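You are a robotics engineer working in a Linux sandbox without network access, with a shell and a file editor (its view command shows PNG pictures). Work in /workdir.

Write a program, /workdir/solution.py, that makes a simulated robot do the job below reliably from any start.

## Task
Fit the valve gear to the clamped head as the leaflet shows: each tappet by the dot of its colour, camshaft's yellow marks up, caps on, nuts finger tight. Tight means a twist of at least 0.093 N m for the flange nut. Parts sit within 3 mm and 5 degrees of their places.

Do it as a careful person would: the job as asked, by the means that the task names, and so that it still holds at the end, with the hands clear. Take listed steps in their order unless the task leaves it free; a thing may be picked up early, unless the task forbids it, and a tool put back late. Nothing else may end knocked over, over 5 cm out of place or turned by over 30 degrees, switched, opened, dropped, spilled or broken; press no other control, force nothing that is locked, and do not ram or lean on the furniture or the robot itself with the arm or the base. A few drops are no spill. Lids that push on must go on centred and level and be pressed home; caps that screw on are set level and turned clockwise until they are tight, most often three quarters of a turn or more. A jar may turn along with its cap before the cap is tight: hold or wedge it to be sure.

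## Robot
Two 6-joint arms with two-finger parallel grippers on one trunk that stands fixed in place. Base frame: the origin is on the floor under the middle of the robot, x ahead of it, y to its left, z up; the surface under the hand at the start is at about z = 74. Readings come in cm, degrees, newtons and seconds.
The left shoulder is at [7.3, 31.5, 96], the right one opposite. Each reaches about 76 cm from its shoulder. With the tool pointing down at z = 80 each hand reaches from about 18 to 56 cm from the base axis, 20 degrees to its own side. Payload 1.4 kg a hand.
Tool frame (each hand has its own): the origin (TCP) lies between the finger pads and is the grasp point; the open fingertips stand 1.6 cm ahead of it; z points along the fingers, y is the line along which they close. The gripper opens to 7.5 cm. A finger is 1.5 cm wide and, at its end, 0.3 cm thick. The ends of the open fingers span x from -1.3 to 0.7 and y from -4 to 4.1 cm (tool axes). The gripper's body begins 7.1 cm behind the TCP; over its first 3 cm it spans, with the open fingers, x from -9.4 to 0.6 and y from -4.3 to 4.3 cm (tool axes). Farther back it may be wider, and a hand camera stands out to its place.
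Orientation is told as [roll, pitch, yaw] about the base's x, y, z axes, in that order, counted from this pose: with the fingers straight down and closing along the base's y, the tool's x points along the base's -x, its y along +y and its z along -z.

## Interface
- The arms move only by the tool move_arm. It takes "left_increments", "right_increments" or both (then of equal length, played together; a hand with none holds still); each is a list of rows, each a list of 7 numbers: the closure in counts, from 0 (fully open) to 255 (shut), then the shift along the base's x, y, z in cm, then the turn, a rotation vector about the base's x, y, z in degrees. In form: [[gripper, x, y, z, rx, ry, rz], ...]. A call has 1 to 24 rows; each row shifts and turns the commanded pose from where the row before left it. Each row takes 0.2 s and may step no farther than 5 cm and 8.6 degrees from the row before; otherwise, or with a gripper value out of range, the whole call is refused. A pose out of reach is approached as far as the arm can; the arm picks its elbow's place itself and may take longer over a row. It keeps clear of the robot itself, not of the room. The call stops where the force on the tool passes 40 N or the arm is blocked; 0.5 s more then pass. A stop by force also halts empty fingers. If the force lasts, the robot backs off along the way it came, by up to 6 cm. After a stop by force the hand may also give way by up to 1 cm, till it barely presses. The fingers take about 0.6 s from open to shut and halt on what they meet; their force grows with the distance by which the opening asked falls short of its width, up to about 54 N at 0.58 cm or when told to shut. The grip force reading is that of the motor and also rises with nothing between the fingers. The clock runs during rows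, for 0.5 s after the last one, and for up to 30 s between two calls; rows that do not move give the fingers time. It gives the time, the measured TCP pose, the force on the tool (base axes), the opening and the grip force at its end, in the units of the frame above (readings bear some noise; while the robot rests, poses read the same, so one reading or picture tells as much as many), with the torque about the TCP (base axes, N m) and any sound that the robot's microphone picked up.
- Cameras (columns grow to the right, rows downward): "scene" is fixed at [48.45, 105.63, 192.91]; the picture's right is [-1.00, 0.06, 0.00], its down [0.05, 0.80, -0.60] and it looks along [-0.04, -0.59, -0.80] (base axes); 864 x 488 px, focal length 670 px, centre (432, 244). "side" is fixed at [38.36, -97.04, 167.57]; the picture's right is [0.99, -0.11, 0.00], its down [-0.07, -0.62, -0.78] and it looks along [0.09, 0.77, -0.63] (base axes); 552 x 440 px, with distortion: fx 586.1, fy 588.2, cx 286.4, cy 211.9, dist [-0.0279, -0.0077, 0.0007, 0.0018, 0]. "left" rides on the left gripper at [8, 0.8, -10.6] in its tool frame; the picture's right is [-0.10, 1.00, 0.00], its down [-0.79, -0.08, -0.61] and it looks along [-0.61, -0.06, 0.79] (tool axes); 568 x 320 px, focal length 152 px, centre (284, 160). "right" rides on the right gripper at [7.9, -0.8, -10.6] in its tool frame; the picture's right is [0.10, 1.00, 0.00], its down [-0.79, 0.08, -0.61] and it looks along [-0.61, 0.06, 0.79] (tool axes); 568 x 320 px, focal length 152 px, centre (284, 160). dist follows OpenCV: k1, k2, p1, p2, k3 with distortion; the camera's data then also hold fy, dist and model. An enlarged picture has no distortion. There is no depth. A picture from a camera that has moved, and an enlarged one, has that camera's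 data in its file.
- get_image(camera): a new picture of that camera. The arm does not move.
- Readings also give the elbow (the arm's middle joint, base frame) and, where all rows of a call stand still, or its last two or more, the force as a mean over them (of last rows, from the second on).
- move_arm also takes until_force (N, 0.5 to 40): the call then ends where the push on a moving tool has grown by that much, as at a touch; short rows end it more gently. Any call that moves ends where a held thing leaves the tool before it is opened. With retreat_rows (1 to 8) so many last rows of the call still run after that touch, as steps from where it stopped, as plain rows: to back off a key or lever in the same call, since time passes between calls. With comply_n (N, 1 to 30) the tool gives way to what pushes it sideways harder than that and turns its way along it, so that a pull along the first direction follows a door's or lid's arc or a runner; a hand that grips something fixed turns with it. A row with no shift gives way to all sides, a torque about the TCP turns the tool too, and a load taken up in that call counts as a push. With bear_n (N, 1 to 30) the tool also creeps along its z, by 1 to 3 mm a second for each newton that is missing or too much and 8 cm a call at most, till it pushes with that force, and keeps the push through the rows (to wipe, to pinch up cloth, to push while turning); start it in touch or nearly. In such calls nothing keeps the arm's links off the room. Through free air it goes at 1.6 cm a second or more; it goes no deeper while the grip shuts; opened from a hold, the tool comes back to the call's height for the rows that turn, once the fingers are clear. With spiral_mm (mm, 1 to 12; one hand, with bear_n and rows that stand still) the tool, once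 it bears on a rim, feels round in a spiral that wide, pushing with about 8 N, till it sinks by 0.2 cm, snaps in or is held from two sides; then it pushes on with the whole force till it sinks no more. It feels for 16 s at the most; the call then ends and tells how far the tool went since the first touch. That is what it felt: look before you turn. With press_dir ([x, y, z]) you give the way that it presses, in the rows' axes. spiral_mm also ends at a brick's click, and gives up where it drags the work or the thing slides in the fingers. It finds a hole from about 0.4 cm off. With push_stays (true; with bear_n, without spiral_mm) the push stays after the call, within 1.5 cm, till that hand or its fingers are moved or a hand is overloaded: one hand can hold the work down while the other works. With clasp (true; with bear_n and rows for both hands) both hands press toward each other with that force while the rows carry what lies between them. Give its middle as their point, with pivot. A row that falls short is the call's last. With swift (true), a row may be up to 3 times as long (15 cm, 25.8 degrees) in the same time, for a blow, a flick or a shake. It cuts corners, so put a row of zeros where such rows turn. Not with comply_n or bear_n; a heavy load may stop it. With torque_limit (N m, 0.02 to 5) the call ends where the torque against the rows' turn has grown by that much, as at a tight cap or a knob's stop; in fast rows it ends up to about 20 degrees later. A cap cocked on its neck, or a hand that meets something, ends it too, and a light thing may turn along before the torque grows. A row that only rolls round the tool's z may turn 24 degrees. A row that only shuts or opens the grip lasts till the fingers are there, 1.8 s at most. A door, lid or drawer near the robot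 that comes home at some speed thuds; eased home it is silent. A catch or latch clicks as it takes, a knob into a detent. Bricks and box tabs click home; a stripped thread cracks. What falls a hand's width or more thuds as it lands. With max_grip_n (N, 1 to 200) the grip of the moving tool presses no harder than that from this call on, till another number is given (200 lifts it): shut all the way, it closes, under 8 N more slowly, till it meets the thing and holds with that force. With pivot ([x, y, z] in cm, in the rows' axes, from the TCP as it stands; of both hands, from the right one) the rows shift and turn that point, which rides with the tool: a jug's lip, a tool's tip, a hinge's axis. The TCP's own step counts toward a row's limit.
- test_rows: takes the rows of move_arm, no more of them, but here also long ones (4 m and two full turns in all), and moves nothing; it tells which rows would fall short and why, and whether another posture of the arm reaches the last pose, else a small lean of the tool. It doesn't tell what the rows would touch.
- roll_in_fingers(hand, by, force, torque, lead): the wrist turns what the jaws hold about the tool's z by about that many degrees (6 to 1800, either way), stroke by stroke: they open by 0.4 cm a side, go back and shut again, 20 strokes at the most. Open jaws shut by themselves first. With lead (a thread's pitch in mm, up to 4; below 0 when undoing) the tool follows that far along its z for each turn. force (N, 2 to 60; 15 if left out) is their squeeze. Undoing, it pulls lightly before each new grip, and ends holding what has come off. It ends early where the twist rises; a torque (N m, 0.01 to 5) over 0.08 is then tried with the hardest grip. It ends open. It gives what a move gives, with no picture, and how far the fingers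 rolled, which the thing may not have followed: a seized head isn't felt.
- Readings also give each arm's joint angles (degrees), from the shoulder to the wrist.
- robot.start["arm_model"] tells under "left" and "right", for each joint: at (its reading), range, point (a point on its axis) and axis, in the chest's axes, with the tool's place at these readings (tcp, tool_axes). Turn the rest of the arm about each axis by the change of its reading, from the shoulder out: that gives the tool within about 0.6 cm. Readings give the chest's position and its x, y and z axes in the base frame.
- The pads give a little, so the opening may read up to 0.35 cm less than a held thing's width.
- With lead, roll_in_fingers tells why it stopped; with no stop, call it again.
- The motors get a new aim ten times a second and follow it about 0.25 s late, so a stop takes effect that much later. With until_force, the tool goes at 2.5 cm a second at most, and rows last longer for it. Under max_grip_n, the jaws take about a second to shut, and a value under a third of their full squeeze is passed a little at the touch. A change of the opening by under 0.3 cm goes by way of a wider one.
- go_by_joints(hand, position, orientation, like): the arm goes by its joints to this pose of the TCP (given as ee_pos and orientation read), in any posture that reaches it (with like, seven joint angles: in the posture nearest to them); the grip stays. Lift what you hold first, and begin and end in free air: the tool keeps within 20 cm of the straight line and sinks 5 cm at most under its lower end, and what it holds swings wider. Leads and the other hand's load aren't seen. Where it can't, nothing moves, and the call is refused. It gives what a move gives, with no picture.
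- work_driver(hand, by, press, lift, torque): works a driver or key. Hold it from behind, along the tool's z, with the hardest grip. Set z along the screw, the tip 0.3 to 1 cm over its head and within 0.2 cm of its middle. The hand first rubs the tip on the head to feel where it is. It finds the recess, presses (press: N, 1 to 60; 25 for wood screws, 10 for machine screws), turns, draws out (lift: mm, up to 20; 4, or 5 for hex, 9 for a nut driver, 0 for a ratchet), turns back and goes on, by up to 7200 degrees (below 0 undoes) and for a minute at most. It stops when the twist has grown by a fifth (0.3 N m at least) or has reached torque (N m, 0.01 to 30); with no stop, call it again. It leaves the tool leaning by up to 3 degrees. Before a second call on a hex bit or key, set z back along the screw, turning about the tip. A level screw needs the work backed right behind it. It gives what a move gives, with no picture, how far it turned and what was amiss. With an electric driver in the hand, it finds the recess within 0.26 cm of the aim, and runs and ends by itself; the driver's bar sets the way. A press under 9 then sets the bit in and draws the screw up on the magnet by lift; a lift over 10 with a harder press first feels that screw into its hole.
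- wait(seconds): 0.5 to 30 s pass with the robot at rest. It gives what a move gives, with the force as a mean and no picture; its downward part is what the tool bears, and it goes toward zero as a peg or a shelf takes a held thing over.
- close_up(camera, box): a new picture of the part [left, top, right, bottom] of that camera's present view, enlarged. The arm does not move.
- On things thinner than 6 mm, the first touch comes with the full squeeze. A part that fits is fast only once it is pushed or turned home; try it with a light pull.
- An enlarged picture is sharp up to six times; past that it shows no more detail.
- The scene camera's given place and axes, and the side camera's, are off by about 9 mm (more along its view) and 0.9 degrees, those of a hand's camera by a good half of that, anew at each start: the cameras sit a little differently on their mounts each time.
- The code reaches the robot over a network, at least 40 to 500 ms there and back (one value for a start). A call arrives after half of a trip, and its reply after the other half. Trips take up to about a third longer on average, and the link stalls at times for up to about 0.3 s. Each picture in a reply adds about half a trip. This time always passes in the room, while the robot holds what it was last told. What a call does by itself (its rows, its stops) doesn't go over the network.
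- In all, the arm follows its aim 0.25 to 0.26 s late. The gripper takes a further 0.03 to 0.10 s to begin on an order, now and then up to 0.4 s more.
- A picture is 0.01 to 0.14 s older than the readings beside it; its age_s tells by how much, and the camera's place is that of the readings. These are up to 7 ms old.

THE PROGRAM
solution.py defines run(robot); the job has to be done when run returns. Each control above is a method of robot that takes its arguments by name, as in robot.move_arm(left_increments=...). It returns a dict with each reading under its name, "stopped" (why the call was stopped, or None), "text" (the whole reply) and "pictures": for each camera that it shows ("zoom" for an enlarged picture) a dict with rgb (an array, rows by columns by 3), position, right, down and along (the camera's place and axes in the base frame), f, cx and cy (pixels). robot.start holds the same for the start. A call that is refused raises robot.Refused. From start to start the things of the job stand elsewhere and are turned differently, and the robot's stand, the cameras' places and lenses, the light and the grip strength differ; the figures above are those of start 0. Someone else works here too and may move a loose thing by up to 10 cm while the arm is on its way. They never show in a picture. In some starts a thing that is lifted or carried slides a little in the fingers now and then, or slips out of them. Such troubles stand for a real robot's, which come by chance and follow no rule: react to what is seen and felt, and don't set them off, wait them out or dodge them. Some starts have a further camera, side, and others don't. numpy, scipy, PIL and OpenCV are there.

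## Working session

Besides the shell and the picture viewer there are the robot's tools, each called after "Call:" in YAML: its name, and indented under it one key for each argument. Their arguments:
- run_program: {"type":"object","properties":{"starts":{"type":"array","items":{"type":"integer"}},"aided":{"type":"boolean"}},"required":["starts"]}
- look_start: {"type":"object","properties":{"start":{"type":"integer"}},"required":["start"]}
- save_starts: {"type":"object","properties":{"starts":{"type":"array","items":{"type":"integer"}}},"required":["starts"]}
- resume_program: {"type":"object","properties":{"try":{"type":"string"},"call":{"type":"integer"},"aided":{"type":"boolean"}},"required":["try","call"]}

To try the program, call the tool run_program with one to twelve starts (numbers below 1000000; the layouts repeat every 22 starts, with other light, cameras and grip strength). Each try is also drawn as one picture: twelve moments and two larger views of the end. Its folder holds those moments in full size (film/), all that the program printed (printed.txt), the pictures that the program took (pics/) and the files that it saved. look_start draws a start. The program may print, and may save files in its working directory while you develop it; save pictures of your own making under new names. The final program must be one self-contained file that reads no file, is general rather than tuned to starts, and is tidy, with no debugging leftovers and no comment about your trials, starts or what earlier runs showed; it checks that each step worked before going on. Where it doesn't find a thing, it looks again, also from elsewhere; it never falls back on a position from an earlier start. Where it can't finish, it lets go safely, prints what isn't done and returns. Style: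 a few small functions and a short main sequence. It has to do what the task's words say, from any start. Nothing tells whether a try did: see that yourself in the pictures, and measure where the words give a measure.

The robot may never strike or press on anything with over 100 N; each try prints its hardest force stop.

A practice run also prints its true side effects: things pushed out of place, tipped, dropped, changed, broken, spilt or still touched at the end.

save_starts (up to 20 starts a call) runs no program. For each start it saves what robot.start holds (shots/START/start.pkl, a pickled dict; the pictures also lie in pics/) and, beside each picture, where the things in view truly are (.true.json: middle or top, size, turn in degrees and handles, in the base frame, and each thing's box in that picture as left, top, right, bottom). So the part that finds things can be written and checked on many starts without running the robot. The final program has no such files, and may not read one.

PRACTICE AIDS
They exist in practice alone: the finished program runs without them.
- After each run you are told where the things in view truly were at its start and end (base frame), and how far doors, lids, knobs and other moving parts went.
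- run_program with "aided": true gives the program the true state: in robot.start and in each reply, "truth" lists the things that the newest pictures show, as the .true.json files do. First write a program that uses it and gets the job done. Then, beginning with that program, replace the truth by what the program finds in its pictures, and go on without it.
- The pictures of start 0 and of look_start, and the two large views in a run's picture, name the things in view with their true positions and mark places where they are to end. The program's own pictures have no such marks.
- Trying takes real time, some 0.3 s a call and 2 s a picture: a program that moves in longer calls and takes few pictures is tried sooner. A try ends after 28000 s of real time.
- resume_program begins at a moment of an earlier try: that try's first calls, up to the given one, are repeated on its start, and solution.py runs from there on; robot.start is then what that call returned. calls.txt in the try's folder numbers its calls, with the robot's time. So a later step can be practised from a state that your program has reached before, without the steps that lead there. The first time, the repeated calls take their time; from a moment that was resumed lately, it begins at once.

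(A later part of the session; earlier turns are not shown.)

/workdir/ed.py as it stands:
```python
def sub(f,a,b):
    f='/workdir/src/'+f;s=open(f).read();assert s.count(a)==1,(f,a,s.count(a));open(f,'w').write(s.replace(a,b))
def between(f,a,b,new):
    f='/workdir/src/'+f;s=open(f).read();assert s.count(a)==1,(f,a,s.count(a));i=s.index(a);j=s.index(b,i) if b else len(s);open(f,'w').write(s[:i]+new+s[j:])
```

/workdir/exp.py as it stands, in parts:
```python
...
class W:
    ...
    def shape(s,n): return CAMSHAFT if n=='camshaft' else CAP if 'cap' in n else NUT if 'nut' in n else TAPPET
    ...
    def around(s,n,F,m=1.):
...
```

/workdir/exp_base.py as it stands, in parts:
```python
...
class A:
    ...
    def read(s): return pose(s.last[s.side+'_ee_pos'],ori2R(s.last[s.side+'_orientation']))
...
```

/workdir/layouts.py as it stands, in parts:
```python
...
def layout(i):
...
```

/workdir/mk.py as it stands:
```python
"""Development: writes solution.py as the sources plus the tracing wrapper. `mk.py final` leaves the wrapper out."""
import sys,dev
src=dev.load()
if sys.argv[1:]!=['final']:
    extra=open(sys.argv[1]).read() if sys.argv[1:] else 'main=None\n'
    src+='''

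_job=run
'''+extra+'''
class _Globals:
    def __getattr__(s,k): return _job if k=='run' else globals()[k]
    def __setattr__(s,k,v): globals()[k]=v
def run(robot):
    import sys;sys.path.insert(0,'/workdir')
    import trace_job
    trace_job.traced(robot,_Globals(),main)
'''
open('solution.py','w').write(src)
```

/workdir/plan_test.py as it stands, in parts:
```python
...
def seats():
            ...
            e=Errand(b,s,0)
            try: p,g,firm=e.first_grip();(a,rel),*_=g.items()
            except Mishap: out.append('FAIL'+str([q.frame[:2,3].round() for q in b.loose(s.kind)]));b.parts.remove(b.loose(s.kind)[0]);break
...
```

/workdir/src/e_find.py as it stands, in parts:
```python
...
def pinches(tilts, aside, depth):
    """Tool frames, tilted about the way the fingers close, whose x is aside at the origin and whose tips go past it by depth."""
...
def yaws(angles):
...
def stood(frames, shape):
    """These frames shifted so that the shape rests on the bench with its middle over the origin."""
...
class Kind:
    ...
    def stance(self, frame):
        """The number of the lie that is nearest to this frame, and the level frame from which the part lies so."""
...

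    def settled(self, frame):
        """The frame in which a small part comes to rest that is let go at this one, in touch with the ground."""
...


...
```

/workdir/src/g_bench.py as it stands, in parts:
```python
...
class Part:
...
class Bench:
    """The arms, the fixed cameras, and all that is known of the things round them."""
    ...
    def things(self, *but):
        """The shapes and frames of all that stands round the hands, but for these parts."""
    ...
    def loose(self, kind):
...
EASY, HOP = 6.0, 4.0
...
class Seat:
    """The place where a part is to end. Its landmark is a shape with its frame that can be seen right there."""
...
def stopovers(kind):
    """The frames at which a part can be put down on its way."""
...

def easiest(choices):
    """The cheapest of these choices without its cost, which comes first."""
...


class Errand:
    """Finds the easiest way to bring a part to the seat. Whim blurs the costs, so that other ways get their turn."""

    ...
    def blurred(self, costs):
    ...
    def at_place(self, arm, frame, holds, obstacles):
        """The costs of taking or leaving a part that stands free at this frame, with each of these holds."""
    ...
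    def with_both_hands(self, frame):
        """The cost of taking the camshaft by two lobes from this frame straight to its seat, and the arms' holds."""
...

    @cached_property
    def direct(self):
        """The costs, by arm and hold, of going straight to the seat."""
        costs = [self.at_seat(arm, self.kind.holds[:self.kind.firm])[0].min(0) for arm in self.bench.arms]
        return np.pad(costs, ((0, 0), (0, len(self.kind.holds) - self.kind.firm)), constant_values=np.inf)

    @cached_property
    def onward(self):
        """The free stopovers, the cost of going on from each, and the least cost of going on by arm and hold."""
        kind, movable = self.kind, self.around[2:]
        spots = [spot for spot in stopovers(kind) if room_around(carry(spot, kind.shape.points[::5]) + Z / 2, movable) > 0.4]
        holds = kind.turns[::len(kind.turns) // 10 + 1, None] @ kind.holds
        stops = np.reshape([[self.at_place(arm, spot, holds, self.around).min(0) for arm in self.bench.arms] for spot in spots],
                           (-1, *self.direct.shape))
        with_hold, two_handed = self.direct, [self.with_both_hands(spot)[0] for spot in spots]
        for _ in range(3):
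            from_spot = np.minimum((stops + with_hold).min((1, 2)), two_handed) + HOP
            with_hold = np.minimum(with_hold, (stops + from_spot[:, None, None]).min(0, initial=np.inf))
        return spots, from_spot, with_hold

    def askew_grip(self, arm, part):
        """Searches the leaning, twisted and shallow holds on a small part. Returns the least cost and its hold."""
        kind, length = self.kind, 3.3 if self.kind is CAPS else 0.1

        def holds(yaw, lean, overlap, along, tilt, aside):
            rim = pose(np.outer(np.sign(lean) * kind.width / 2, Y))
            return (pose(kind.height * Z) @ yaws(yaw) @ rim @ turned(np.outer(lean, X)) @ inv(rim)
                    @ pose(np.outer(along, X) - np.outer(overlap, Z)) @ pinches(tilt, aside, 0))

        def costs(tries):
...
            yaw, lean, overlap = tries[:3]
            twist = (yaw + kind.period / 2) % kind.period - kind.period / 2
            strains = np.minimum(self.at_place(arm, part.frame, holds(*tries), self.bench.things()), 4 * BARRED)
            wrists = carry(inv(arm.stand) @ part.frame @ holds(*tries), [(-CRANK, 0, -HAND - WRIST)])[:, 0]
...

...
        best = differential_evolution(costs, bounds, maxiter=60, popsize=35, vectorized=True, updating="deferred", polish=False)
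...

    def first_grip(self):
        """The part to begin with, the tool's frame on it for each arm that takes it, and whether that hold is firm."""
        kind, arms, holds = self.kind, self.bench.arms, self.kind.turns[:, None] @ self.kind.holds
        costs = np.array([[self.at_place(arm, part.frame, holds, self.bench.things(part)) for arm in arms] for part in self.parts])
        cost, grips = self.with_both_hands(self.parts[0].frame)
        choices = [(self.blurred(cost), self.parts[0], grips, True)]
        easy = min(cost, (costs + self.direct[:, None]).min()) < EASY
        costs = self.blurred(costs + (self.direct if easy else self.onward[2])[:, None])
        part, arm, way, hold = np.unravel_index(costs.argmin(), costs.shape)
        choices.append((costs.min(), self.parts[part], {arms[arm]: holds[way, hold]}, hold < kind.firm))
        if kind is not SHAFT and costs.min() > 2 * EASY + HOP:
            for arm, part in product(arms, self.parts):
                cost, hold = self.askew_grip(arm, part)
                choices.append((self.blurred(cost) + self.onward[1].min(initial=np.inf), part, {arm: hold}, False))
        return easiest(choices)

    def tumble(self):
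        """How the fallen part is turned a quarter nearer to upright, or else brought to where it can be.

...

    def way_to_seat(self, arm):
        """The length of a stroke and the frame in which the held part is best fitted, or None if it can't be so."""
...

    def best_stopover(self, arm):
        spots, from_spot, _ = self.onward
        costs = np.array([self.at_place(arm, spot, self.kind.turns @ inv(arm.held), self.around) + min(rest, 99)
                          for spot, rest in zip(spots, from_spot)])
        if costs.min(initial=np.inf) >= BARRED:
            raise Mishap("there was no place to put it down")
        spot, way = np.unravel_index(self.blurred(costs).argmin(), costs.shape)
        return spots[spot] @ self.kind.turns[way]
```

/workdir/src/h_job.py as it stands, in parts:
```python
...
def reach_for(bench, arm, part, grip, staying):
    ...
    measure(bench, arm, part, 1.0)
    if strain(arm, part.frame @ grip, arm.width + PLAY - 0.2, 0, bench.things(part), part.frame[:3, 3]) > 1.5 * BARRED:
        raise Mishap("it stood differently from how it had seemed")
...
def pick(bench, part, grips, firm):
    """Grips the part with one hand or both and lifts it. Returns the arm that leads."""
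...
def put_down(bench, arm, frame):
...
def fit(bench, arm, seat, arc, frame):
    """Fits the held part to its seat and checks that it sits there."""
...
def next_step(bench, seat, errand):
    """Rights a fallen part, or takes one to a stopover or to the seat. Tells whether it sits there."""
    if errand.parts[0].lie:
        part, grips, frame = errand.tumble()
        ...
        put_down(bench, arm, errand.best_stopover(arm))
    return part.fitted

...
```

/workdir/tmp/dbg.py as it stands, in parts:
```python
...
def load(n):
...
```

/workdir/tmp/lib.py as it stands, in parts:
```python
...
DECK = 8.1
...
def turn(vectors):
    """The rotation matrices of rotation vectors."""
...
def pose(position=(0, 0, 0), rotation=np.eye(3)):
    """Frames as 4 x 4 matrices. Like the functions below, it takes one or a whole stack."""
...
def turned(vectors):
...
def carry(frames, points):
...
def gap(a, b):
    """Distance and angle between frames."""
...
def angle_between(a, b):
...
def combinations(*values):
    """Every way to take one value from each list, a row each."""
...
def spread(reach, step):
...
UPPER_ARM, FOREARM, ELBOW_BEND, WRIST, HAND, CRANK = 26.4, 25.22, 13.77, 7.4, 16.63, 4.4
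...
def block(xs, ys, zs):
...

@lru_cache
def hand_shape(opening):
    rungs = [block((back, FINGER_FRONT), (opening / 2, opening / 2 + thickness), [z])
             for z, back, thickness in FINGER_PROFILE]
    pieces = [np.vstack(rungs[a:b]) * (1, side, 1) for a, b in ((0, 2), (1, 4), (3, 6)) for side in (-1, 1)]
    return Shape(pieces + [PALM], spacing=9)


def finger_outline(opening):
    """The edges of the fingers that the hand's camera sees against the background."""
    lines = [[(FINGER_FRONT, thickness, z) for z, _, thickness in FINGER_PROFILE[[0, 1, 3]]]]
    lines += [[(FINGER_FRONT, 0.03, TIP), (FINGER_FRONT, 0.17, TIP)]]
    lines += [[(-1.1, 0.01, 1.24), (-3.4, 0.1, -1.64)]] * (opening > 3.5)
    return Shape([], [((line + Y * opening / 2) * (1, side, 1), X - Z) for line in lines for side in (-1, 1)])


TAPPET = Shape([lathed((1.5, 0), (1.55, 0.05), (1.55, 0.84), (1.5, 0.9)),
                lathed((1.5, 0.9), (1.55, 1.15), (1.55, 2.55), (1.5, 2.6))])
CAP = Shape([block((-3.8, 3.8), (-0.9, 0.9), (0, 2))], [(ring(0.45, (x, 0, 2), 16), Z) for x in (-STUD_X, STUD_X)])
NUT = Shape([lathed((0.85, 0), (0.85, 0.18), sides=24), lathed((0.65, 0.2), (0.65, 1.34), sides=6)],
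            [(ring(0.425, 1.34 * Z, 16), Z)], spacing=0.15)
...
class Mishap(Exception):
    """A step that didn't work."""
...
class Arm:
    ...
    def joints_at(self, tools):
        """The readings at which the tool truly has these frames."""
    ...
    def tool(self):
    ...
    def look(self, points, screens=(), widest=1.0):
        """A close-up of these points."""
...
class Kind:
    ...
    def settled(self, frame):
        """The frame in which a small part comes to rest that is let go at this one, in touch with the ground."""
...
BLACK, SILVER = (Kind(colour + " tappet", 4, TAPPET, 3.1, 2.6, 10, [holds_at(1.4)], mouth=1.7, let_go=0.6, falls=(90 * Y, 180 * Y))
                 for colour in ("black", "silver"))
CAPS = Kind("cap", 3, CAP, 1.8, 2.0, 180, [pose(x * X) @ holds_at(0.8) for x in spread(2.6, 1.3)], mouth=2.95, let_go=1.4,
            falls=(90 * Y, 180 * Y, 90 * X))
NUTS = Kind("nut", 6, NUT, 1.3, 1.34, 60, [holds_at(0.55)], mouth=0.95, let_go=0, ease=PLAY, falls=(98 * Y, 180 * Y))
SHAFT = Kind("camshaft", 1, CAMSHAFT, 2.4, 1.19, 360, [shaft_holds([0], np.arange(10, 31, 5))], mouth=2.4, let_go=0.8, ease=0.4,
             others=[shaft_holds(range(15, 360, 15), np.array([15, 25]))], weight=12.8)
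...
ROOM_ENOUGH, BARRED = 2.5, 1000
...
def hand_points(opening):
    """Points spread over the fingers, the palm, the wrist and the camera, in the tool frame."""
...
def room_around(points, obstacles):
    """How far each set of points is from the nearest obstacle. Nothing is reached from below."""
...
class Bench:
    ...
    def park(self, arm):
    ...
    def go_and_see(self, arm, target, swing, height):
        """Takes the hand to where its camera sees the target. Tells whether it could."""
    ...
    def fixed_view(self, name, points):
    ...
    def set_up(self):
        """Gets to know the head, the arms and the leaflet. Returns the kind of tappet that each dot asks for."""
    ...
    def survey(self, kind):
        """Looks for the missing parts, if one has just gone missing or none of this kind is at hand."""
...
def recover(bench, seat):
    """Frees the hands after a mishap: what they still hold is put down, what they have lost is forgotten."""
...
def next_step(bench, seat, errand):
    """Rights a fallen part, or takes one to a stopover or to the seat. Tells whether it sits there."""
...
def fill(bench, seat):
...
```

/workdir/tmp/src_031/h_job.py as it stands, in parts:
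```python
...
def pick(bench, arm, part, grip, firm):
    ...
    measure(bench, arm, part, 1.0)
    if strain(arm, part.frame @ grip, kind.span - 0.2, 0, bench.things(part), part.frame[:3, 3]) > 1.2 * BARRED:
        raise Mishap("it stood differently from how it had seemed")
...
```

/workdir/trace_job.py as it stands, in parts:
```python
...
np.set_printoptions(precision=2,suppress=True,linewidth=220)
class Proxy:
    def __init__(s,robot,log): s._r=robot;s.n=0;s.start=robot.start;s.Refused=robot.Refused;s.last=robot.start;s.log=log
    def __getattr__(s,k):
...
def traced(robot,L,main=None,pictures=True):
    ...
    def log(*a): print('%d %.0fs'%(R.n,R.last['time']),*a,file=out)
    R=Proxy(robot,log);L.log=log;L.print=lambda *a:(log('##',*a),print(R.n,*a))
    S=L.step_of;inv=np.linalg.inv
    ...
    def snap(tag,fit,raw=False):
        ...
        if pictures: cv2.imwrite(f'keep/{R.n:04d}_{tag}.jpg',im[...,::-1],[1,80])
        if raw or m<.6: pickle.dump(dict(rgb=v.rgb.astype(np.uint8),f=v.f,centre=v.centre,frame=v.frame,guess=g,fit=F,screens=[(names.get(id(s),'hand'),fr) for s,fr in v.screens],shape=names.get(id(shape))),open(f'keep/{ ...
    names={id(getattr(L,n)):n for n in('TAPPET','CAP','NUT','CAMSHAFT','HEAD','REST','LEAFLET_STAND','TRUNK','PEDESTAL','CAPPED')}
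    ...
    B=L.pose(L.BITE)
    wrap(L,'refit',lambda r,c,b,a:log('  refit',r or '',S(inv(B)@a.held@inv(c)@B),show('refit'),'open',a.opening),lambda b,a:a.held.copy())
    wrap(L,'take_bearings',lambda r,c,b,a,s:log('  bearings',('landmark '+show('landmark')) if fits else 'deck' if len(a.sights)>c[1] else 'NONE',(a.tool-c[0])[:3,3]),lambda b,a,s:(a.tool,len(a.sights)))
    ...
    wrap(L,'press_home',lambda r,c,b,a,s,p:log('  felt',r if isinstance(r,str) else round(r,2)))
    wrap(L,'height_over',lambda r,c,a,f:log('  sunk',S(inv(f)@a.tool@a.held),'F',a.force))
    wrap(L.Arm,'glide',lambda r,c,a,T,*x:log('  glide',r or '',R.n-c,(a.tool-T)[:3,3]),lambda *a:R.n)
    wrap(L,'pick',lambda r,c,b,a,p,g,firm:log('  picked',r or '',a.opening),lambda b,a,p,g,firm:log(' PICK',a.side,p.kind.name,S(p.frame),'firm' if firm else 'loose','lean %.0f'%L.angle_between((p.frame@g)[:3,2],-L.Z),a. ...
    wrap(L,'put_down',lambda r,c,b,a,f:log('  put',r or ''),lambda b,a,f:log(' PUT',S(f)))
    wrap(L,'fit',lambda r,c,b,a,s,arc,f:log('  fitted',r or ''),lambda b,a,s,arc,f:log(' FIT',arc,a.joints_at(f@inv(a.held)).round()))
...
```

```bash
cd /workdir; python3 - <<'E'
from ed import *
between('g_bench.py','        def costs(tries):','        bounds = [','''        def costs(tries):
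            """A hold that barely lacks room is a last resort. Of the barred ones, those within easier reach count as nearer."""
            yaw, lean, overlap = tries[:3]
            twist = (yaw + kind.period / 2) % kind.period - kind.period / 2
            strains = np.minimum(self.at_place(arm, part.frame, holds(*tries), self.bench.things()), 4 * BARRED)
            wrists = carry(inv(arm.stand) @ part.frame @ holds(*tries), [(-CRANK, 0, -HAND - WRIST)])[:, 0]
            lack = strains / BARRED - 1
            strains = np.select([lack < 0, lack < 0.3], [strains, 7 + 30 * lack], strains * (1 + norm(wrists, axis=1) / 30))
            return strains + (lean / 20) ** 2 + (twist / 20) ** 2 + 1 / overlap ** 2

''')
sub('h_job.py','> 1.2 * BARRED:','> 1.5 * BARRED:')
E
python3 -c "import dev;dev.load()"; sed -i 's/for k in range(4)/for k in range(2)/' tmp/hard3.py; python3 tmp/hard3.py 0 > tmp/p1.txt 2>&1 & python3 tmp/hard3.py 1 > tmp/p2.txt 2>&1; wait; cat tmp/p1.txt tmp/p2.txt | tail -20
cat > tmp/tum.py <<'E'
import sys;sys.path.insert(0,'/workdir')
from layouts import *
import time
KN={'black tappet':BLACK,'silver tappet':SILVER,'camshaft':SHAFT,'camshaft cap':CAPS,'flange nut':NUTS}
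rng=np.random.default_rng(int(sys.argv[1]))
for i in rng.choice(22,4,replace=False):
  for kind in (BLACK,CAPS,NUTS):
    r,H,L,P=layout(i);b=Bench(r);b.head=H;b.leaflet=L
    for a in b.arms: a.stand=pose(-H)@a.stand
    b.parts=[Part(KN[n],F) for n,F in P];ps=b.loose(kind);p=ps[rng.integers(len(ps))]
    b.parts=[q for q in b.parts if q is p or q.kind is not kind]
    p.frame=pose(p.frame[:3,3],turn(rng.uniform(0,360)*Z))@kind.lies[rng.integers(2,len(kind.lies))]
    out=[str(p.frame[:2,3].round())];t=time.time()
    for k in range(5):
        if not p.lie: break
        try: _,g,F=Errand(b,Seat(kind,(0,0,13)),0).tumble()
        except Mishap: out.append('FAIL');break
        (a,h),=g.items();T0,T1=p.frame@h,F@h
        out.append('lie%d %s lean %.0f/%.0f short %.0f room %.2f/%.2f -> %s'%(p.lie,a.side[0],angle_between(T0[:3,2],-Z),angle_between(T1[:3,2],-Z),gap(F,kind.settled(F))[1],*room_around(carry(np.array([T0,T1]),hand_points(kind.span)),b.things(p)),F[:2,3].round()))
        p.frame=kind.settled(F)
    print(i,kind.name[:3],' | '.join(out),'z %.2f'%p.frame[2,3],'%.0fs'%(time.time()-t),flush=True)
E
python3 tmp/tum.py 0 > tmp/p1.txt 2>&1 & python3 tmp/tum.py 1 > tmp/p2.txt 2>&1; wait; cat tmp/p1.txt tmp/p2.txt | tail -40
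```

```text
7 [53.5  5.  74. ] [11.9 11.8] cost 18.8 tip [1.84 1.84 2.45 2.45] lean 27 [-13.  79.  26.  49.   2.  -3.] room -0.12 5.9s
7 [53.5  5.  74. ] [11.9 11.8] cost 18.8 tip [1.99 1.18 2.48 1.67] lean 27 [ -9.  81.  23.  50.  -4. -28.] room -0.16 5.8s
15 [53.5  5.  74. ] [10.1 16.1] cost 12.4 tip [1.72 1.04 2.21 1.53] lean 25 [ -5.  78.  28.  52. -12.  -6.] room -0.02 8.0s
15 [53.5  5.  74. ] [10.1 16.1] cost 11.6 tip [1.71 1.05 2.2  1.54] lean 25 [ -5.  79.  27.  52. -11.  -5.] room 0.01 8.2s
18 [ 48.5 -20.   74. ] [25.9 26.7] cost 10.8 tip [1.95 1.95 3.08 3.08] lean 57 [-19.  87.  23.  13.  -1.   0.] room 0.23 4.3s
18 [ 48.5 -20.   74. ] [25.9 26.7] cost 11.0 tip [1.97 1.97 3.09 3.09] lean 57 [-19.  87.  23.  13.  -1.   1.] room 0.27 4.1s
36 [48.5  5.  74. ] [ -2.7 -23.9] cost 2.8 tip [0.64 0.65 0.35 0.36] lean 12 [ 3. 47. 95. 40. 12. 85.] room 0.39 6.5s
36 [48.5  5.  74. ] [ -2.7 -23.9] cost 2.8 tip [0.65 0.65 0.34 0.34] lean 13 [ 3. 47. 94. 40. 13. 84.] room 0.41 3.3s
29 [53.5  5.  74. ] [11.9 11.8] cost 18.8 tip [1.88 1.87 2.49 2.48] lean 27 [-12.  79.  26.  49.  -1.   1.] room -0.11 5.9s
29 [53.5  5.  74. ] [11.9 11.8] cost 18.8 tip [1.78 1.79 2.38 2.39] lean 26 [-13.  79.  26.  49.   3.  -6.] room -0.10 6.1s
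37 [53.5  5.  74. ] [10.1 16.1] cost 12.1 tip [1.69 1.12 2.19 1.62] lean 24 [-6. 78. 27. 52. -9. -5.] room -0.01 8.3s
37 [53.5  5.  74. ] [10.1 16.1] cost 11.8 tip [1.76 1.09 2.25 1.58] lean 25 [ -5.  78.  27.  52. -11.  -5.] room 0.00 8.0s
14 [48.5  5.  74. ] [ -2.7 -23.9] cost 2.8 tip [0.64 0.65 0.34 0.35] lean 13 [ 3. 47. 94. 40. 13. 85.] room 0.40 7.3s
14 [48.5  5.  74. ] [ -2.7 -23.9] cost 2.8 tip [0.61 0.66 0.33 0.38] lean 12 [ 4. 46. 96. 38. 12. 85.] room 0.40 6.0s
10 [58.5  0.  74. ] [ 14.1 -45.2] cost 5.0 tip [0.2  1.21 1.02 2.04] lean 44 [ -8.  79.  35.  28. -23.  54.] room 0.30 1.6s
10 [58.5  0.  74. ] [ 14.1 -45.2] cost 5.0 tip [0.19 1.22 1.01 2.04] lean 44 [ -7.  78.  36.  27. -23.  55.] room 0.30 1.5s
5 bla [-13.  42.] | lie2 l lean 35/45 short 160 room 1.22/2.50 -> [-3. 30.] | lie1 l lean 10/10 short 0 room 1.62/2.22 -> [-1. 36.] | lie1 l lean 35/45 short 170 room 1.78/2.15 -> [-2. 29.] z 0.00 5s
5 cap [  5. -42.] | lie3 r lean 45/45 short 180 room 1.05/2.50 -> [-12. -29.] | lie1 r lean 30/50 short 10 room 1.30/2.50 -> [ -2. -37.] z -0.00 5s
5 nut [-10. -35.] | lie2 r lean 20/45 short 121 room 0.40/0.79 -> [ -2. -38.] | lie1 r lean 20/45 short 33 room 0.70/1.48 -> [ -2. -37.] z 0.00 3s
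10 bla [-19.  25.] | lie2 l lean 45/35 short 140 room 1.00/2.50 -> [-21.  38.] | lie1 l lean 25/50 short 170 room 0.41/2.50 -> [-2. 37.] z -0.00 4s
10 cap [  9. -27.] | lie3 r lean 45/45 short 0 room 0.53/2.50 -> [-19. -38.] | lie1 r lean 40/40 short 10 room 2.50/1.11 -> [-20. -37.] z -0.00 6s
10 nut [-18. -30.] | lie2 r lean 35/30 short 121 room 0.74/0.48 -> [-23. -17.] | lie1 r lean 30/35 short 33 room 0.63/1.83 -> [-23. -18.] z 0.00 3s
16 bla [11. 33.] | lie2 l lean 45/35 short 81 room 1.00/2.50 -> [-21.  38.] | lie1 l lean 40/35 short 170 room 1.16/2.50 -> [-20.  37.] z -0.00 4s
16 cap [ 11. -51.] | lie2 r lean 45/45 short 180 room 0.70/2.16 -> [-11. -30.] | lie1 l lean 40/40 short 10 room 0.80/1.11 -> [-2. 29.] z -0.00 8s
16 nut [-14. -26.] | lie2 r lean 20/45 short 17 room 0.40/0.79 -> [ -2. -38.] | lie1 r lean 20/45 short 33 room 0.70/1.48 -> [ -2. -37.] z 0.00 3s
12 bla [-15.  28.] | lie2 l lean 45/35 short 41 room 1.00/2.13 -> [-20.  38.] | lie1 l lean 35/45 short 170 room 1.37/1.68 -> [-2. 29.] z 0.00 4s
12 cap [ 10. -36.] | lie2 r lean 45/45 short 180 room 1.05/2.50 -> [-12. -38.] | lie1 r lean 35/45 short 10 room 0.98/2.50 -> [ -2. -29.] z -0.00 7s
12 nut [ -1. -26.] | lie2 r lean 20/45 short 62 room 0.40/0.79 -> [ -2. -30.] | lie1 r lean 5/5 short 0 room 0.60/0.65 -> [-11. -36.] | lie1 r lean 30/35 short 33 room 0.83/1.83 -> [-11. -29.] z 0.00 6s
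15 bla [ 2. 36.] | lie2 l lean 45/35 short 61 room 1.00/1.55 -> [-12.  38.] | lie1 l lean 25/50 short 170 room 0.44/2.50 -> [-2. 37.] z -0.00 3s
15 cap [  3. -42.] | lie2 r lean 45/45 short 180 room 1.05/2.50 -> [-20. -30.] | lie1 l lean 40/40 short 10 room 2.43/1.11 -> [-11.  37.] z -0.00 5s
15 nut [ -9. -22.] | lie2 r lean 45/20 short 17 room 0.69/1.06 -> [-23. -17.] | lie1 r lean 30/35 short 33 room 0.63/1.83 -> [-11. -29.] z 0.00 4s
10 bla [-3. 29.] | lie2 l lean 45/35 short 140 room 1.00/2.50 -> [-21.  38.] | lie1 l lean 25/50 short 170 room 0.41/2.50 -> [-2. 37.] z -0.00 4s
10 cap [ -4. -53.] | lie3 r lean 45/45 short 180 room 1.05/2.50 -> [-21. -36.] | lie1 r lean 25/50 short 15 room 0.96/1.40 -> [ -2. -37.] z 0.00 6s
10 nut [-13. -38.] | lie2 r lean 40/25 short 62 room 0.72/0.76 -> [-20. -30.] | lie1 r lean 30/35 short 33 room 0.45/1.83 -> [-23. -18.] z 0.00 3s
20 bla [-0. 38.] | lie2 l lean 45/35 short 41 room 1.00/2.50 -> [-2. 30.] | lie1 l lean 15/15 short 0 room 2.05/1.90 -> [-2. 30.] | lie1 l lean 15/15 short 0 room 1.90/1.90 -> [-2. 30.] | lie1 l lean 15/15 short 0 room 1.90/1.90 -> [-2. 30.] | lie1 l lean 15/15 short 0 room 1.90/1.90 -> [-2. 30.] z 1.55 8s
20 cap [  5. -29.] | lie2 r lean 45/45 short 180 room 1.05/2.50 -> [-11. -30.] | lie1 l lean 40/40 short 10 room 0.80/0.42 -> [-2. 29.] z -0.00 6s
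20 nut [-10. -20.] | lie2 r lean 50/20 short 180 room 0.21/0.98 -> [-11. -30.] | lie1 r lean 30/35 short 33 room 0.54/1.83 -> [-11. -37.] z 0.00 4s
8 bla [-2. 27.] | lie2 l lean 45/35 short 22 room 1.00/2.14 -> [-11.  30.] | lie1 l lean 40/35 short 170 room 0.50/2.11 -> [-11.  29.] z -0.00 5s
8 cap [ 13. -26.] | FAIL z 0.90 4s
8 nut [-14. -27.] | lie2 r lean 20/45 short 62 room 0.40/0.79 -> [ -2. -30.] | lie1 r lean 5/5 short 0 room 0.60/0.65 -> [-11. -36.] | lie1 r lean 30/35 short 33 room 0.83/1.83 -> [-11. -37.] z 0.00 6s
```

```bash
cd /workdir; python3 - <<'E'
from ed import *
sub('e_find.py','''    def settled(self, frame):''','''    def ways(self, lie):
        """The turns after which a part with this lie still has it."""
        return self.turns[(self.lies[lie] @ self.turns @ inv(self.lies[lie]))[:, 2, 2] > 0.999]

    def settled(self, frame):''')
sub('g_bench.py','''def easiest(choices):''','''@lru_cache
def tumbles(kind, lie):
    """How a fallen part can be turned about a quarter nearer to upright: its frames then, holds, and the costs by both."""
    lying = kind.lies[lie]
    along, facing, tilt, aside, depth = combinations((-2.6, 2.6) if kind is CAPS else [0], (0, 180), spread(55, 5),
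                                                     (-0.5, -0.1, 0.3), (0.3, 0.6, 0.9)).T
    middles = carry(lying, np.outer(along, X) + 0.55 * kind.height * Z) * (1, 0, 1)
    holds = inv(lying) @ pose(middles) @ yaws(facing) @ pinches(tilt, aside, depth)
    angles = np.array([angle for angle in np.r_[-90:-60:5, 90:60:-5] if kind.stance(turned(angle * Y) @ lying)[0] == (lie > 1)])
    ends = stood(turned(np.outer(angles, Y)) @ lying, kind.shape)
    wobbles = (90 - np.abs(angles)) * carry(ends, kind.shape.points)[..., 2].max(1) ** 2 / 140
    costs = wobbles[:, None] ** 2 + 0.5 / depth + 4 * (aside + 0.1) ** 2
    for tools in (lying @ holds, ends[:, None] @ holds):
        room = room_around(carry(tools, hand_points(kind.span)), [])
        costs = costs + (angle_between(tools[..., :3, 2], -Z) / 50) ** 4 + 0.3 / np.maximum(room, 1e-3)
    handy = costs.min(0) < costs.min() + EASY
    return ends, holds[handy], costs[:, handy]


def easiest(choices):''')
between('g_bench.py','    @cached_property\n    def onward','    def askew_grip','''    @cached_property
    def spots(self):
        """The stopovers that are free."""
        points = self.kind.shape.points[::5]
        return np.array([spot for spot in stopovers(self.kind) if room_around(carry(spot, points) + Z / 2, self.around[2:]) > 0.4])

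    @cached_property
    def onward(self):
        """The cost of going on from each free stopover, and the least cost of going on by arm and hold."""
        holds = self.kind.turns[::len(self.kind.turns) // 10 + 1, None] @ self.kind.holds
        stops = np.array([[self.at_place(arm, spot, holds, self.around).min(0) for arm in self.bench.arms] for spot in self.spots])
        with_hold, two_handed = self.direct, [self.with_both_hands(spot)[0] for spot in self.spots]
        for _ in range(3):
            from_spot = np.minimum((stops + with_hold).min((1, 2)), two_handed) + HOP
            with_hold = np.minimum(with_hold, (stops + from_spot[:, None, None]).min(0))
        return from_spot, with_hold

    @lru_cache(maxsize=4)
    def places(self, lie):
        """The frames at which a part can be left with this lie, and the cost of going on from each."""
        if not lie:
            return self.spots, self.onward[0]
        places = np.unique([spot[:3, 3] for spot in self.spots if spot[2, 3] == 0 and abs(spot[1, 3]) > 20], axis=0)
        frames = np.vstack(pose(places)[:, None] @ yaws(np.arange(0, 360, 30))) @ self.kind.lies[lie]
        _, holds, costs = tumbles(self.kind, lie)
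        holds = holds[np.argsort(costs.min(0))[:24:3]]
        return frames, np.min([self.at_place(arm, frames[:, None], holds, self.around).min(1) for arm in self.bench.arms], 0) + HOP

    def best_place(self, arm, lie, hold):
        """The cost and frame of the best stopover for a part that is to have this lie, with the tool at this frame on it."""
        frames, from_there = self.places(lie)
        frames = frames[:, None] @ self.kind.ways(lie)
        costs = self.blurred(self.at_place(arm, frames, hold, self.around) + np.minimum(from_there, 99)[:, None])
        return costs.min(), np.vstack(frames)[costs.argmin()]

''')
between('g_bench.py','    def askew_grip','        def costs(tries):','''    def askew_grip(self, arm, part):
        """Searches the leaning, twisted and shallow holds on a small part. Returns the least cost and its hold."""
        lying, period = self.kind.lies[part.lie], min(360 / len(self.kind.ways(part.lie)), 180)
        length, width, height = np.ptp(carry(lying, self.kind.shape.points), axis=0)
        rolls = part.lie == 1 and self.kind is not CAPS

        def holds(yaw, lean, overlap, along, tilt, aside):
            rim = pose(np.outer(np.sign(lean) * width / 2 * (not rolls), Y))
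            return (inv(lying) @ pose(height / (1 + rolls) * Z) @ yaws(yaw) @ rim @ turned(np.outer(lean, X)) @ inv(rim)
                    @ pose(np.outer(along, X) - np.outer(overlap, Z)) @ pinches(tilt, aside, 0))

''')
sub('g_bench.py','(yaw + kind.period / 2) % kind.period - kind.period / 2','(yaw + period / 2) % period - period / 2')
sub('g_bench.py','''        bounds = [(-180, 180), (-40, 40), (0.3, 0.55 * kind.height), (-length, length), (-25, 60), (-0.45, 0.4)]''',
'''        slide = 3.3 if length > 4 else 0.1
        bounds = [(-180, 180), (-40, 40), (0.3, 0.55 * height), (-slide, slide), (-25, 60), (-0.45, 0.4)]''')
sub('g_bench.py','(self.direct if easy else self.onward[2])','(self.direct if easy else self.onward[1])')
sub('g_bench.py','''            for arm, part in product(arms, self.parts):
                cost, hold = self.askew_grip(arm, part)
                choices.append((self.blurred(cost) + self.onward[1].min(initial=np.inf), part, {arm: hold}, False))
        return easiest(choices)
''','''            choices += self.askew_grips(self.onward[0].min())
        return easiest(choices)
''')
sub('g_bench.py','''    def first_grip(self):
        """The part to begin with, the tool's frame on it for each arm that takes it, and whether that hold is firm."""
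''','''    def askew_grips(self, extra):
        """The choices of taking each part with each arm in an askew hold."""
        grips = [(part, arm, *self.askew_grip(arm, part)) for part, arm in product(self.parts, self.bench.arms)]
        return [(self.blurred(cost) + extra, part, {arm: hold}, False, None) for part, arm, cost, hold in grips]

    def upright_grips(self):
        """The choices of taking a part that stands upright."""
''')
sub('g_bench.py','self.parts[0], grips, True)]','self.parts[0], grips, True, None)]')
sub('g_bench.py','''{arms[arm]: holds[way, hold]}, hold < kind.firm))
        if kind is not SHAFT and costs.min() > 2 * EASY + HOP:
            choices += self.askew_grips(self.onward[0].min())
        return easiest(choices)
''','''{arms[arm]: holds[way, hold]}, hold < kind.firm, None))
        return choices
''')
between('g_bench.py','    def tumble(self):','    def way_to_seat','''    def tumbling_grips(self):
        """The choices of taking the fallen part and turning it a quarter nearer to upright."""
        kind, part, choices = self.kind, self.parts[0], []
        (ends, holds, extras), ways = tumbles(kind, part.lie), kind.ways(part.lie)
        for arm in self.bench.arms:
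            picks = self.at_place(arm, part.frame, ways[:, None] @ holds, self.around)
            for end, hold in zip(*np.unravel_index(np.argsort(self.blurred(extras + picks.min(0)), axis=None)[:8], extras.shape)):
                way, tipped = ways[picks[:, hold].argmin()], inv(kind.settled(ends[end])) @ ends[end]
                cost, frame = self.best_place(arm, int(part.lie > 1), tipped @ holds[hold])
                cost += extras[end, hold] - extras.min() + picks[:, hold].min() + frame[2, 3] // 2
                choices.append((cost, part, {arm: way @ holds[hold]}, False, frame @ tipped @ inv(way)))
        return choices

    def first_grip(self):
        """The part to begin with, the tool's frame on it for each arm that takes it, whether that hold is firm,
        and for a part that is to be turned over the frame at which it is let go."""
        fallen = self.parts[0].lie > 0
        choices = self.tumbling_grips() if fallen else self.upright_grips()
        if self.kind is not SHAFT and min(choice[0] for choice in choices) > (2 + fallen) * EASY + HOP:
            choices += self.askew_grips(self.onward[0].min() + 3 * EASY * fallen)
        cost, *choice = min(choices, key=lambda choice: choice[0])
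        if cost >= BARRED:
            raise Mishap("no hand could reach one")
        return choice

''')
between('g_bench.py','def easiest(choices):','class Errand:','')
between('g_bench.py','    def best_stopover(self, arm):',None,'''    def best_stopover(self, arm):
        cost, frame = self.best_place(arm, arm.part.lie, inv(arm.held))
        if cost >= BARRED:
            raise Mishap("there was no place to put it down")
        return frame


''')
between('h_job.py','    if errand.parts[0].lie:','    return part.fitted','''    part, grips, firm, turned_over = errand.first_grip()
    arm = pick(bench, part, grips, firm)
    way = (0, seat.frame) if arm.team[1:] else firm and errand.way_to_seat(arm)
    if way:
        fit(bench, arm, seat, *way)
    else:
        put_down(bench, arm, errand.best_stopover(arm) if turned_over is None else turned_over)
''')
E
python3 - <<'E'
s=open('/workdir/plan_test.py').read()
s=s.replace("p,g,firm=e.first_grip()","p,g,firm,_=e.first_grip()");open('/workdir/plan_test.py','w').write(s)
s=open('/workdir/tmp/tum.py').read()
s=s.replace("try: _,g,F=Errand(b,Seat(kind,(0,0,13)),0).tumble()","e=Errand(b,Seat(kind,(0,0,13)),0)\n        try: _,g,_,F=e.first_grip()")
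s=s.replace("(a,h),=g.items();","(a,h),=g.items()\n        if F is None: a.part,a.held=p,inv(h);F=e.best_stopover(a);a.part=None;out.append('ASKEW')\n        ")
s=s.replace("gap(F,kind.settled(F))[1]","gap(F@kind.turns,kind.settled(F))[1].min()")
open('/workdir/tmp/tum.py','w').write(s)
E
python3 -c "import dev;dev.load()";python3 tmp/tum.py 0 > tmp/p1.txt 2>&1 & python3 tmp/tum.py 1 > tmp/p2.txt 2>&1; wait; cat tmp/p1.txt tmp/p2.txt | tail -40
```

```text
5 bla [-13.  42.] | lie2 l lean 35/45 short 10 room 1.22/0.50 -> [-11. -28.] | lie1 r lean 35/45 short 10 room 0.76/1.13 -> [ -2. -37.] z 0.00 3s
5 cap [  5. -42.] | lie3 r lean 45/45 short 0 room 1.05/1.80 -> [-21. -37.] | lie1 r lean 40/40 short 10 room 2.50/2.50 -> [ -2. -37.] z 0.00 3s
5 nut [-10. -35.] | lie2 r lean 35/30 short 17 room 0.74/0.48 -> [-11. -37.] | lie1 r lean 30/35 short 33 room 0.93/1.71 -> [ -2. -37.] z 0.00 2s
10 bla [-19.  25.] | lie2 l lean 35/45 short 10 room 0.67/2.25 -> [-12.  38.] | lie1 l lean 30/45 short 15 room 1.19/2.50 -> [-2. 37.] z 0.00 4s
10 cap [  9. -27.] | lie3 r lean 45/45 short 0 room 0.53/2.50 -> [-10. -38.] | lie1 r lean 40/40 short 10 room 2.50/1.11 -> [-23. -18.] z 0.00 3s
10 nut [-18. -30.] | lie2 r lean 35/30 short 17 room 0.74/0.48 -> [-20. -37.] | lie1 r lean 30/35 short 33 room 0.93/1.72 -> [ -2. -37.] z 0.00 2s
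16 bla [11. 33.] | lie2 l lean 45/35 short 10 room 1.00/1.94 -> [-12.  38.] | lie1 l lean 35/45 short 10 room 1.09/2.15 -> [-2. 37.] z 0.00 4s
16 cap [ 11. -51.] | lie2 r lean 40/50 short 0 room 0.99/2.50 -> [-20. -38.] | lie1 l lean 45/35 short 10 room 2.50/2.50 -> [-2. 37.] z 0.00 4s
16 nut [-14. -26.] | lie2 l lean 35/30 short 17 room 0.52/0.48 -> [-11.  37.] | lie1 l lean 30/35 short 33 room 0.43/1.82 -> [-11.  37.] z 0.00 2s
12 bla [-15.  28.] | lie2 r lean 45/35 short 10 room 0.65/1.03 -> [-11. -38.] | lie1 r lean 35/45 short 10 room 0.68/2.15 -> [-11. -29.] z 0.00 3s
12 cap [ 10. -36.] | lie2 r lean 40/50 short 0 room 0.99/1.42 -> [-20. -38.] | lie1 r lean 40/40 short 10 room 1.24/2.50 -> [ -2. -37.] z 0.00 3s
12 nut [ -1. -26.] | lie2 r lean 20/45 short 17 room 0.40/0.79 -> [-11. -37.] | lie1 r lean 30/35 short 33 room 0.87/1.72 -> [-11. -37.] z 0.00 2s
15 bla [ 2. 36.] | lie2 l lean 30/50 short 10 room 0.30/2.47 -> [-21. -36.] | lie1 r lean 35/45 short 10 room 1.76/0.54 -> [-4.  6.] z 8.10 3s
15 cap [  3. -42.] | lie2 r lean 40/50 short 0 room 0.99/2.50 -> [-20. -30.] | lie1 l lean 40/40 short 10 room 2.43/1.11 -> [-11.  37.] z 0.00 3s
15 nut [ -9. -22.] | lie2 r lean 45/20 short 17 room 0.69/1.06 -> [-11. -37.] | lie1 r lean 30/35 short 33 room 0.93/1.72 -> [-23.  18.] z 0.00 2s
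10 bla [-3. 29.] | lie2 l lean 35/45 short 10 room 1.22/2.25 -> [-12.  38.] | lie1 l lean 30/45 short 15 room 1.19/2.50 -> [-2. 37.] z 0.00 4s
10 cap [ -4. -53.] | lie3 r lean 45/45 short 0 room 1.05/1.22 -> [-10. -37.] | lie1 r lean 40/40 short 10 room 2.50/1.11 -> [-23. -18.] z 0.00 3s
10 nut [-13. -38.] | lie2 r lean 40/25 short 17 room 0.72/0.76 -> [-20. -37.] | lie1 r lean 30/35 short 33 room 0.93/1.72 -> [ -2. -37.] z 0.00 2s
20 bla [-0. 38.] | lie2 l lean 35/45 short 10 room 1.22/2.50 -> [-3. 38.] | lie1 l lean 35/45 short 10 room 0.86/2.15 -> [-2. 37.] z 0.00 3s
20 cap [  5. -29.] | lie2 r lean 40/50 short 0 room 0.99/2.50 -> [-11. -38.] | lie1 r lean 40/40 short 10 room 1.74/2.50 -> [ -2. -37.] z 0.00 3s
20 nut [-10. -20.] | lie2 r lean 50/15 short 17 room 0.21/1.37 -> [-11. -37.] | lie1 r lean 30/35 short 33 room 0.85/0.98 -> [ -2. -29.] z 0.00 2s
8 bla [-2. 27.] | lie2 l lean 35/45 short 10 room 0.83/1.76 -> [-12.  38.] | lie1 l lean 35/45 short 10 room 1.20/2.15 -> [-2. 37.] z 0.00 5s
8 cap [ 13. -26.] | ASKEW | lie3 r lean 14/14 short 0 room 0.61/0.61 -> [-10. -38.] | lie3 r lean 40/50 short 0 room 0.99/1.37 -> [-21. -36.] | lie1 r lean 35/45 short 10 room 2.50/2.50 -> [ -2. -37.] z 0.00 9s
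8 nut [-14. -27.] | lie2 r lean 35/30 short 17 room 0.86/0.38 -> [-11. -37.] | lie1 r lean 30/35 short 33 room 0.87/1.72 -> [-11. -37.] z 0.00 1s
```

```bash
cd /workdir; python3 - <<'E'
from ed import *
sub('g_bench.py','def best_place(self, arm, lie, hold):','def best_place(self, arm, lie, hold, highest=np.inf):')
sub('g_bench.py','''        frames = frames[:, None] @ self.kind.ways(lie)
        costs = self.blurred(self.at_place(arm, frames, hold, self.around) + np.minimum(from_there, 99)[:, None])
''','''        frames, from_there = frames[:, None] @ self.kind.ways(lie), np.minimum(from_there, 99) + BARRED * (frames[:, 2, 3] > highest)
        costs = self.blurred(self.at_place(arm, frames, hold, self.around) + from_there[:, None])
''')
sub('g_bench.py','tipped @ holds[hold])','tipped @ holds[hold], DECK - 1)')
sub('g_bench.py',' + frame[2, 3] // 2','')
s=open('trace_job.py').read()
a=s.index("    wrap(L,'pick'");b=s.index("    wrap(L,'put_down'")
s=s[:a]+'''    wrap(L,'pick',lambda r,c,b,p,G,firm:log('  picked',r if isinstance(r,str) else '',[a.opening for a in G]),lambda b,p,G,firm:[log(' PICK',a.side,p.kind.name,'lie',p.lie,S(p.frame),'firm' if firm else 'loose','lean %.0f'%L.angle_between((p.frame@g)[:3,2],-L.Z),a.joints_at(p.frame@g).round()) for a,g in G.items()])
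'''+s[b:]
s=s.replace("if raw or m<.6:","if raw or m<.6 or getattr(L,'RAW',0) and tag=='measure':").replace("def __getattr__(s,k): return _job","def __getattr__(s,k): return _job")
s=s.replace("getattr(L,'RAW',0)","RAW[0]").replace("class Proxy:","RAW=[0]\nclass Proxy:").replace("L.log=log;","L.log=log;L.RAW=RAW;")
s=s.replace("'open',a.opening)","'open',[m.opening for m in a.team])")
s=s.replace("S(inv(f)@a.tool@a.held),'F',a.force))","*[(S(inv(f)@m.tool@m.held),'F',m.force) for m in a.team]))")
open('trace_job.py','w').write(s)
E
cat > x2.py <<'E'
def keep_views(bench,part,tag):
    import pickle
    area=block((-15,15),(-14,14),(0,2))+np.r_[part.frame[:2,3].round(-1),0]
    def save(v,name):
        pickle.dump(dict(rgb=v.rgb.astype(np.uint8),f=v.f,centre=v.centre,frame=v.frame,kind=part.kind.name,part=part.frame,head=bench.head,leaflet=bench.leaflet,
            others=[(p.kind.name,p.frame) for p in bench.parts if p is not part],hand=[(a.opening,a.tool) for a in bench.arms]),open(f'keep/view_{bench.robot.n:04d}_{tag}_{name}.pkl','wb'))
    for a in bench.arms: bench.park(a)
    for name in bench.lenses: save(bench.fixed_view(name,area),name)
    arm=min(bench.arms,key=lambda a:norm(a.stand[:3,3]-part.frame[:3,3]))
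    if bench.go_and_see(arm,area.mean(0),0,27): save(arm.look(area),'hand')
def topple(bench,seat,part,goal,yaw=0):
    kind=part.kind;lying=yaws([yaw])[0]@kind.lies[part.lie]
    along, facing, tilt, aside, depth = combinations((-2.6, 2.6) if kind is CAPS else [0], (0, 180), spread(55, 5),(-0.5, -0.1, 0.3), (0.3, 0.6, 0.9)).T
    holds = inv(lying) @ pose(carry(lying, np.outer(along, X) + 0.55 * kind.height * Z) * (1, 0, 1)) @ yaws(facing) @ pinches(tilt, aside, depth)
    angles = np.array([a for a in np.r_[-90:-65:5, 90:65:-5] if kind.stance(turned(a * Y) @ lying)[0] == goal])
    ends = stood(turned(np.outer(angles, Y)) @ lying, kind.shape)
    extras = ((90 - np.abs(angles)) * carry(ends, kind.shape.points)[..., 2].max(1) ** 2 / 140)[:,None]**2+ 0.5 / depth + 4 * (aside + 0.1) ** 2
    for tools in (lying @ holds, ends[:, None] @ holds):
        extras = extras + (angle_between(tools[..., :3, 2], -Z) / 50) ** 4 + 0.3 / np.maximum(room_around(carry(tools, hand_points(kind.span)), []), 1e-3)
    ok=extras.min(0)<extras.min()+6;holds=holds[ok];extras=extras[:,ok]
    e=Errand(bench,seat,0);e.parts=[part];e.around=bench.things(part);ways=kind.ways(part.lie);choices=[]
    for arm in bench.arms:
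        picks = e.at_place(arm, part.frame, ways[:, None] @ holds, e.around)
        for end, hold in zip(*np.unravel_index(np.argsort(extras + picks.min(0), axis=None)[:6], extras.shape)):
            way, tipped = ways[picks[:, hold].argmin()], inv(kind.settled(ends[end])) @ ends[end]
            cost, frame = e.best_place(arm, goal, tipped @ holds[hold], DECK - 1)
            choices.append((cost+extras[end, hold]+picks[:, hold].min(), {arm: way @ holds[hold]}, frame @ tipped @ inv(way)))
    c,g,F=min(choices,key=lambda c:c[0]);log('TOPPLE',goal,c)
    if c<BARRED: put_down(bench,pick(bench,part,g,False),F)
    else: raise Mishap('cannot topple')
def main(robot):
    bench=Bench(robot);seats=seats_in_order(bench.set_up())
    bench.survey(BLACK)
    for xy,seat in (((12,12),seats[0]),((10,16),seats[0]),((26,27),seats[0]),((-2.7,-23.9),seats[-1])):
        for k in range(5):
            near=[p for p in bench.loose(seat.kind) if norm(p.frame[:2,3]-xy)<(2.5 if k else 0.7)]
            if not near: break
            log('HARD',xy,k)
            try:
                e=Errand(bench,seat,min(k,4));e.parts=near[:1];e.around=bench.things(near[0])
                next_step(bench,seat,e);break
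            except Mishap as m:
                print('hard',m)
                with suppress(Mishap): recover(bench,seat);bench.survey(seat.kind)
    if bench.head[0]>51: fill(bench,seats[8])
    RAW[0]=1
    for kind in [[BLACK,NUTS],[CAPS],[SILVER,NUTS],[CAPS]][np.random.randint(4)]:
        seat=[s for s in seats if s.kind is kind][0]
        part=min(bench.loose(kind),key=lambda p:norm(np.abs(p.frame[:2,3])-(10,33))+9*(p.frame[0,3]>3))
        try:
            for goal,yaw in [(1,0),(2,0),(1,0)]+[(3,90),(1,0)]*(kind is CAPS)+[(0,0)]:
                if goal>part.lie: topple(bench,seat,part,goal,yaw)
                else:
                    e=Errand(bench,seat,0);e.parts=[part];e.around=bench.things(part);next_step(bench,seat,e)
                keep_views(bench,part,kind.name[:3]+str(part.lie))
        except Mishap as m:
            print('tumble',m)
            with suppress(Mishap): recover(bench,seat)
            keep_views(bench,part,kind.name[:3]+'X')
    for a in bench.arms: bench.park(a)
E
python3 mk.py x2.py; python3 -m pyflakes tmp/lib.py 2>/dev/null | head
```

```text
(no output)
```

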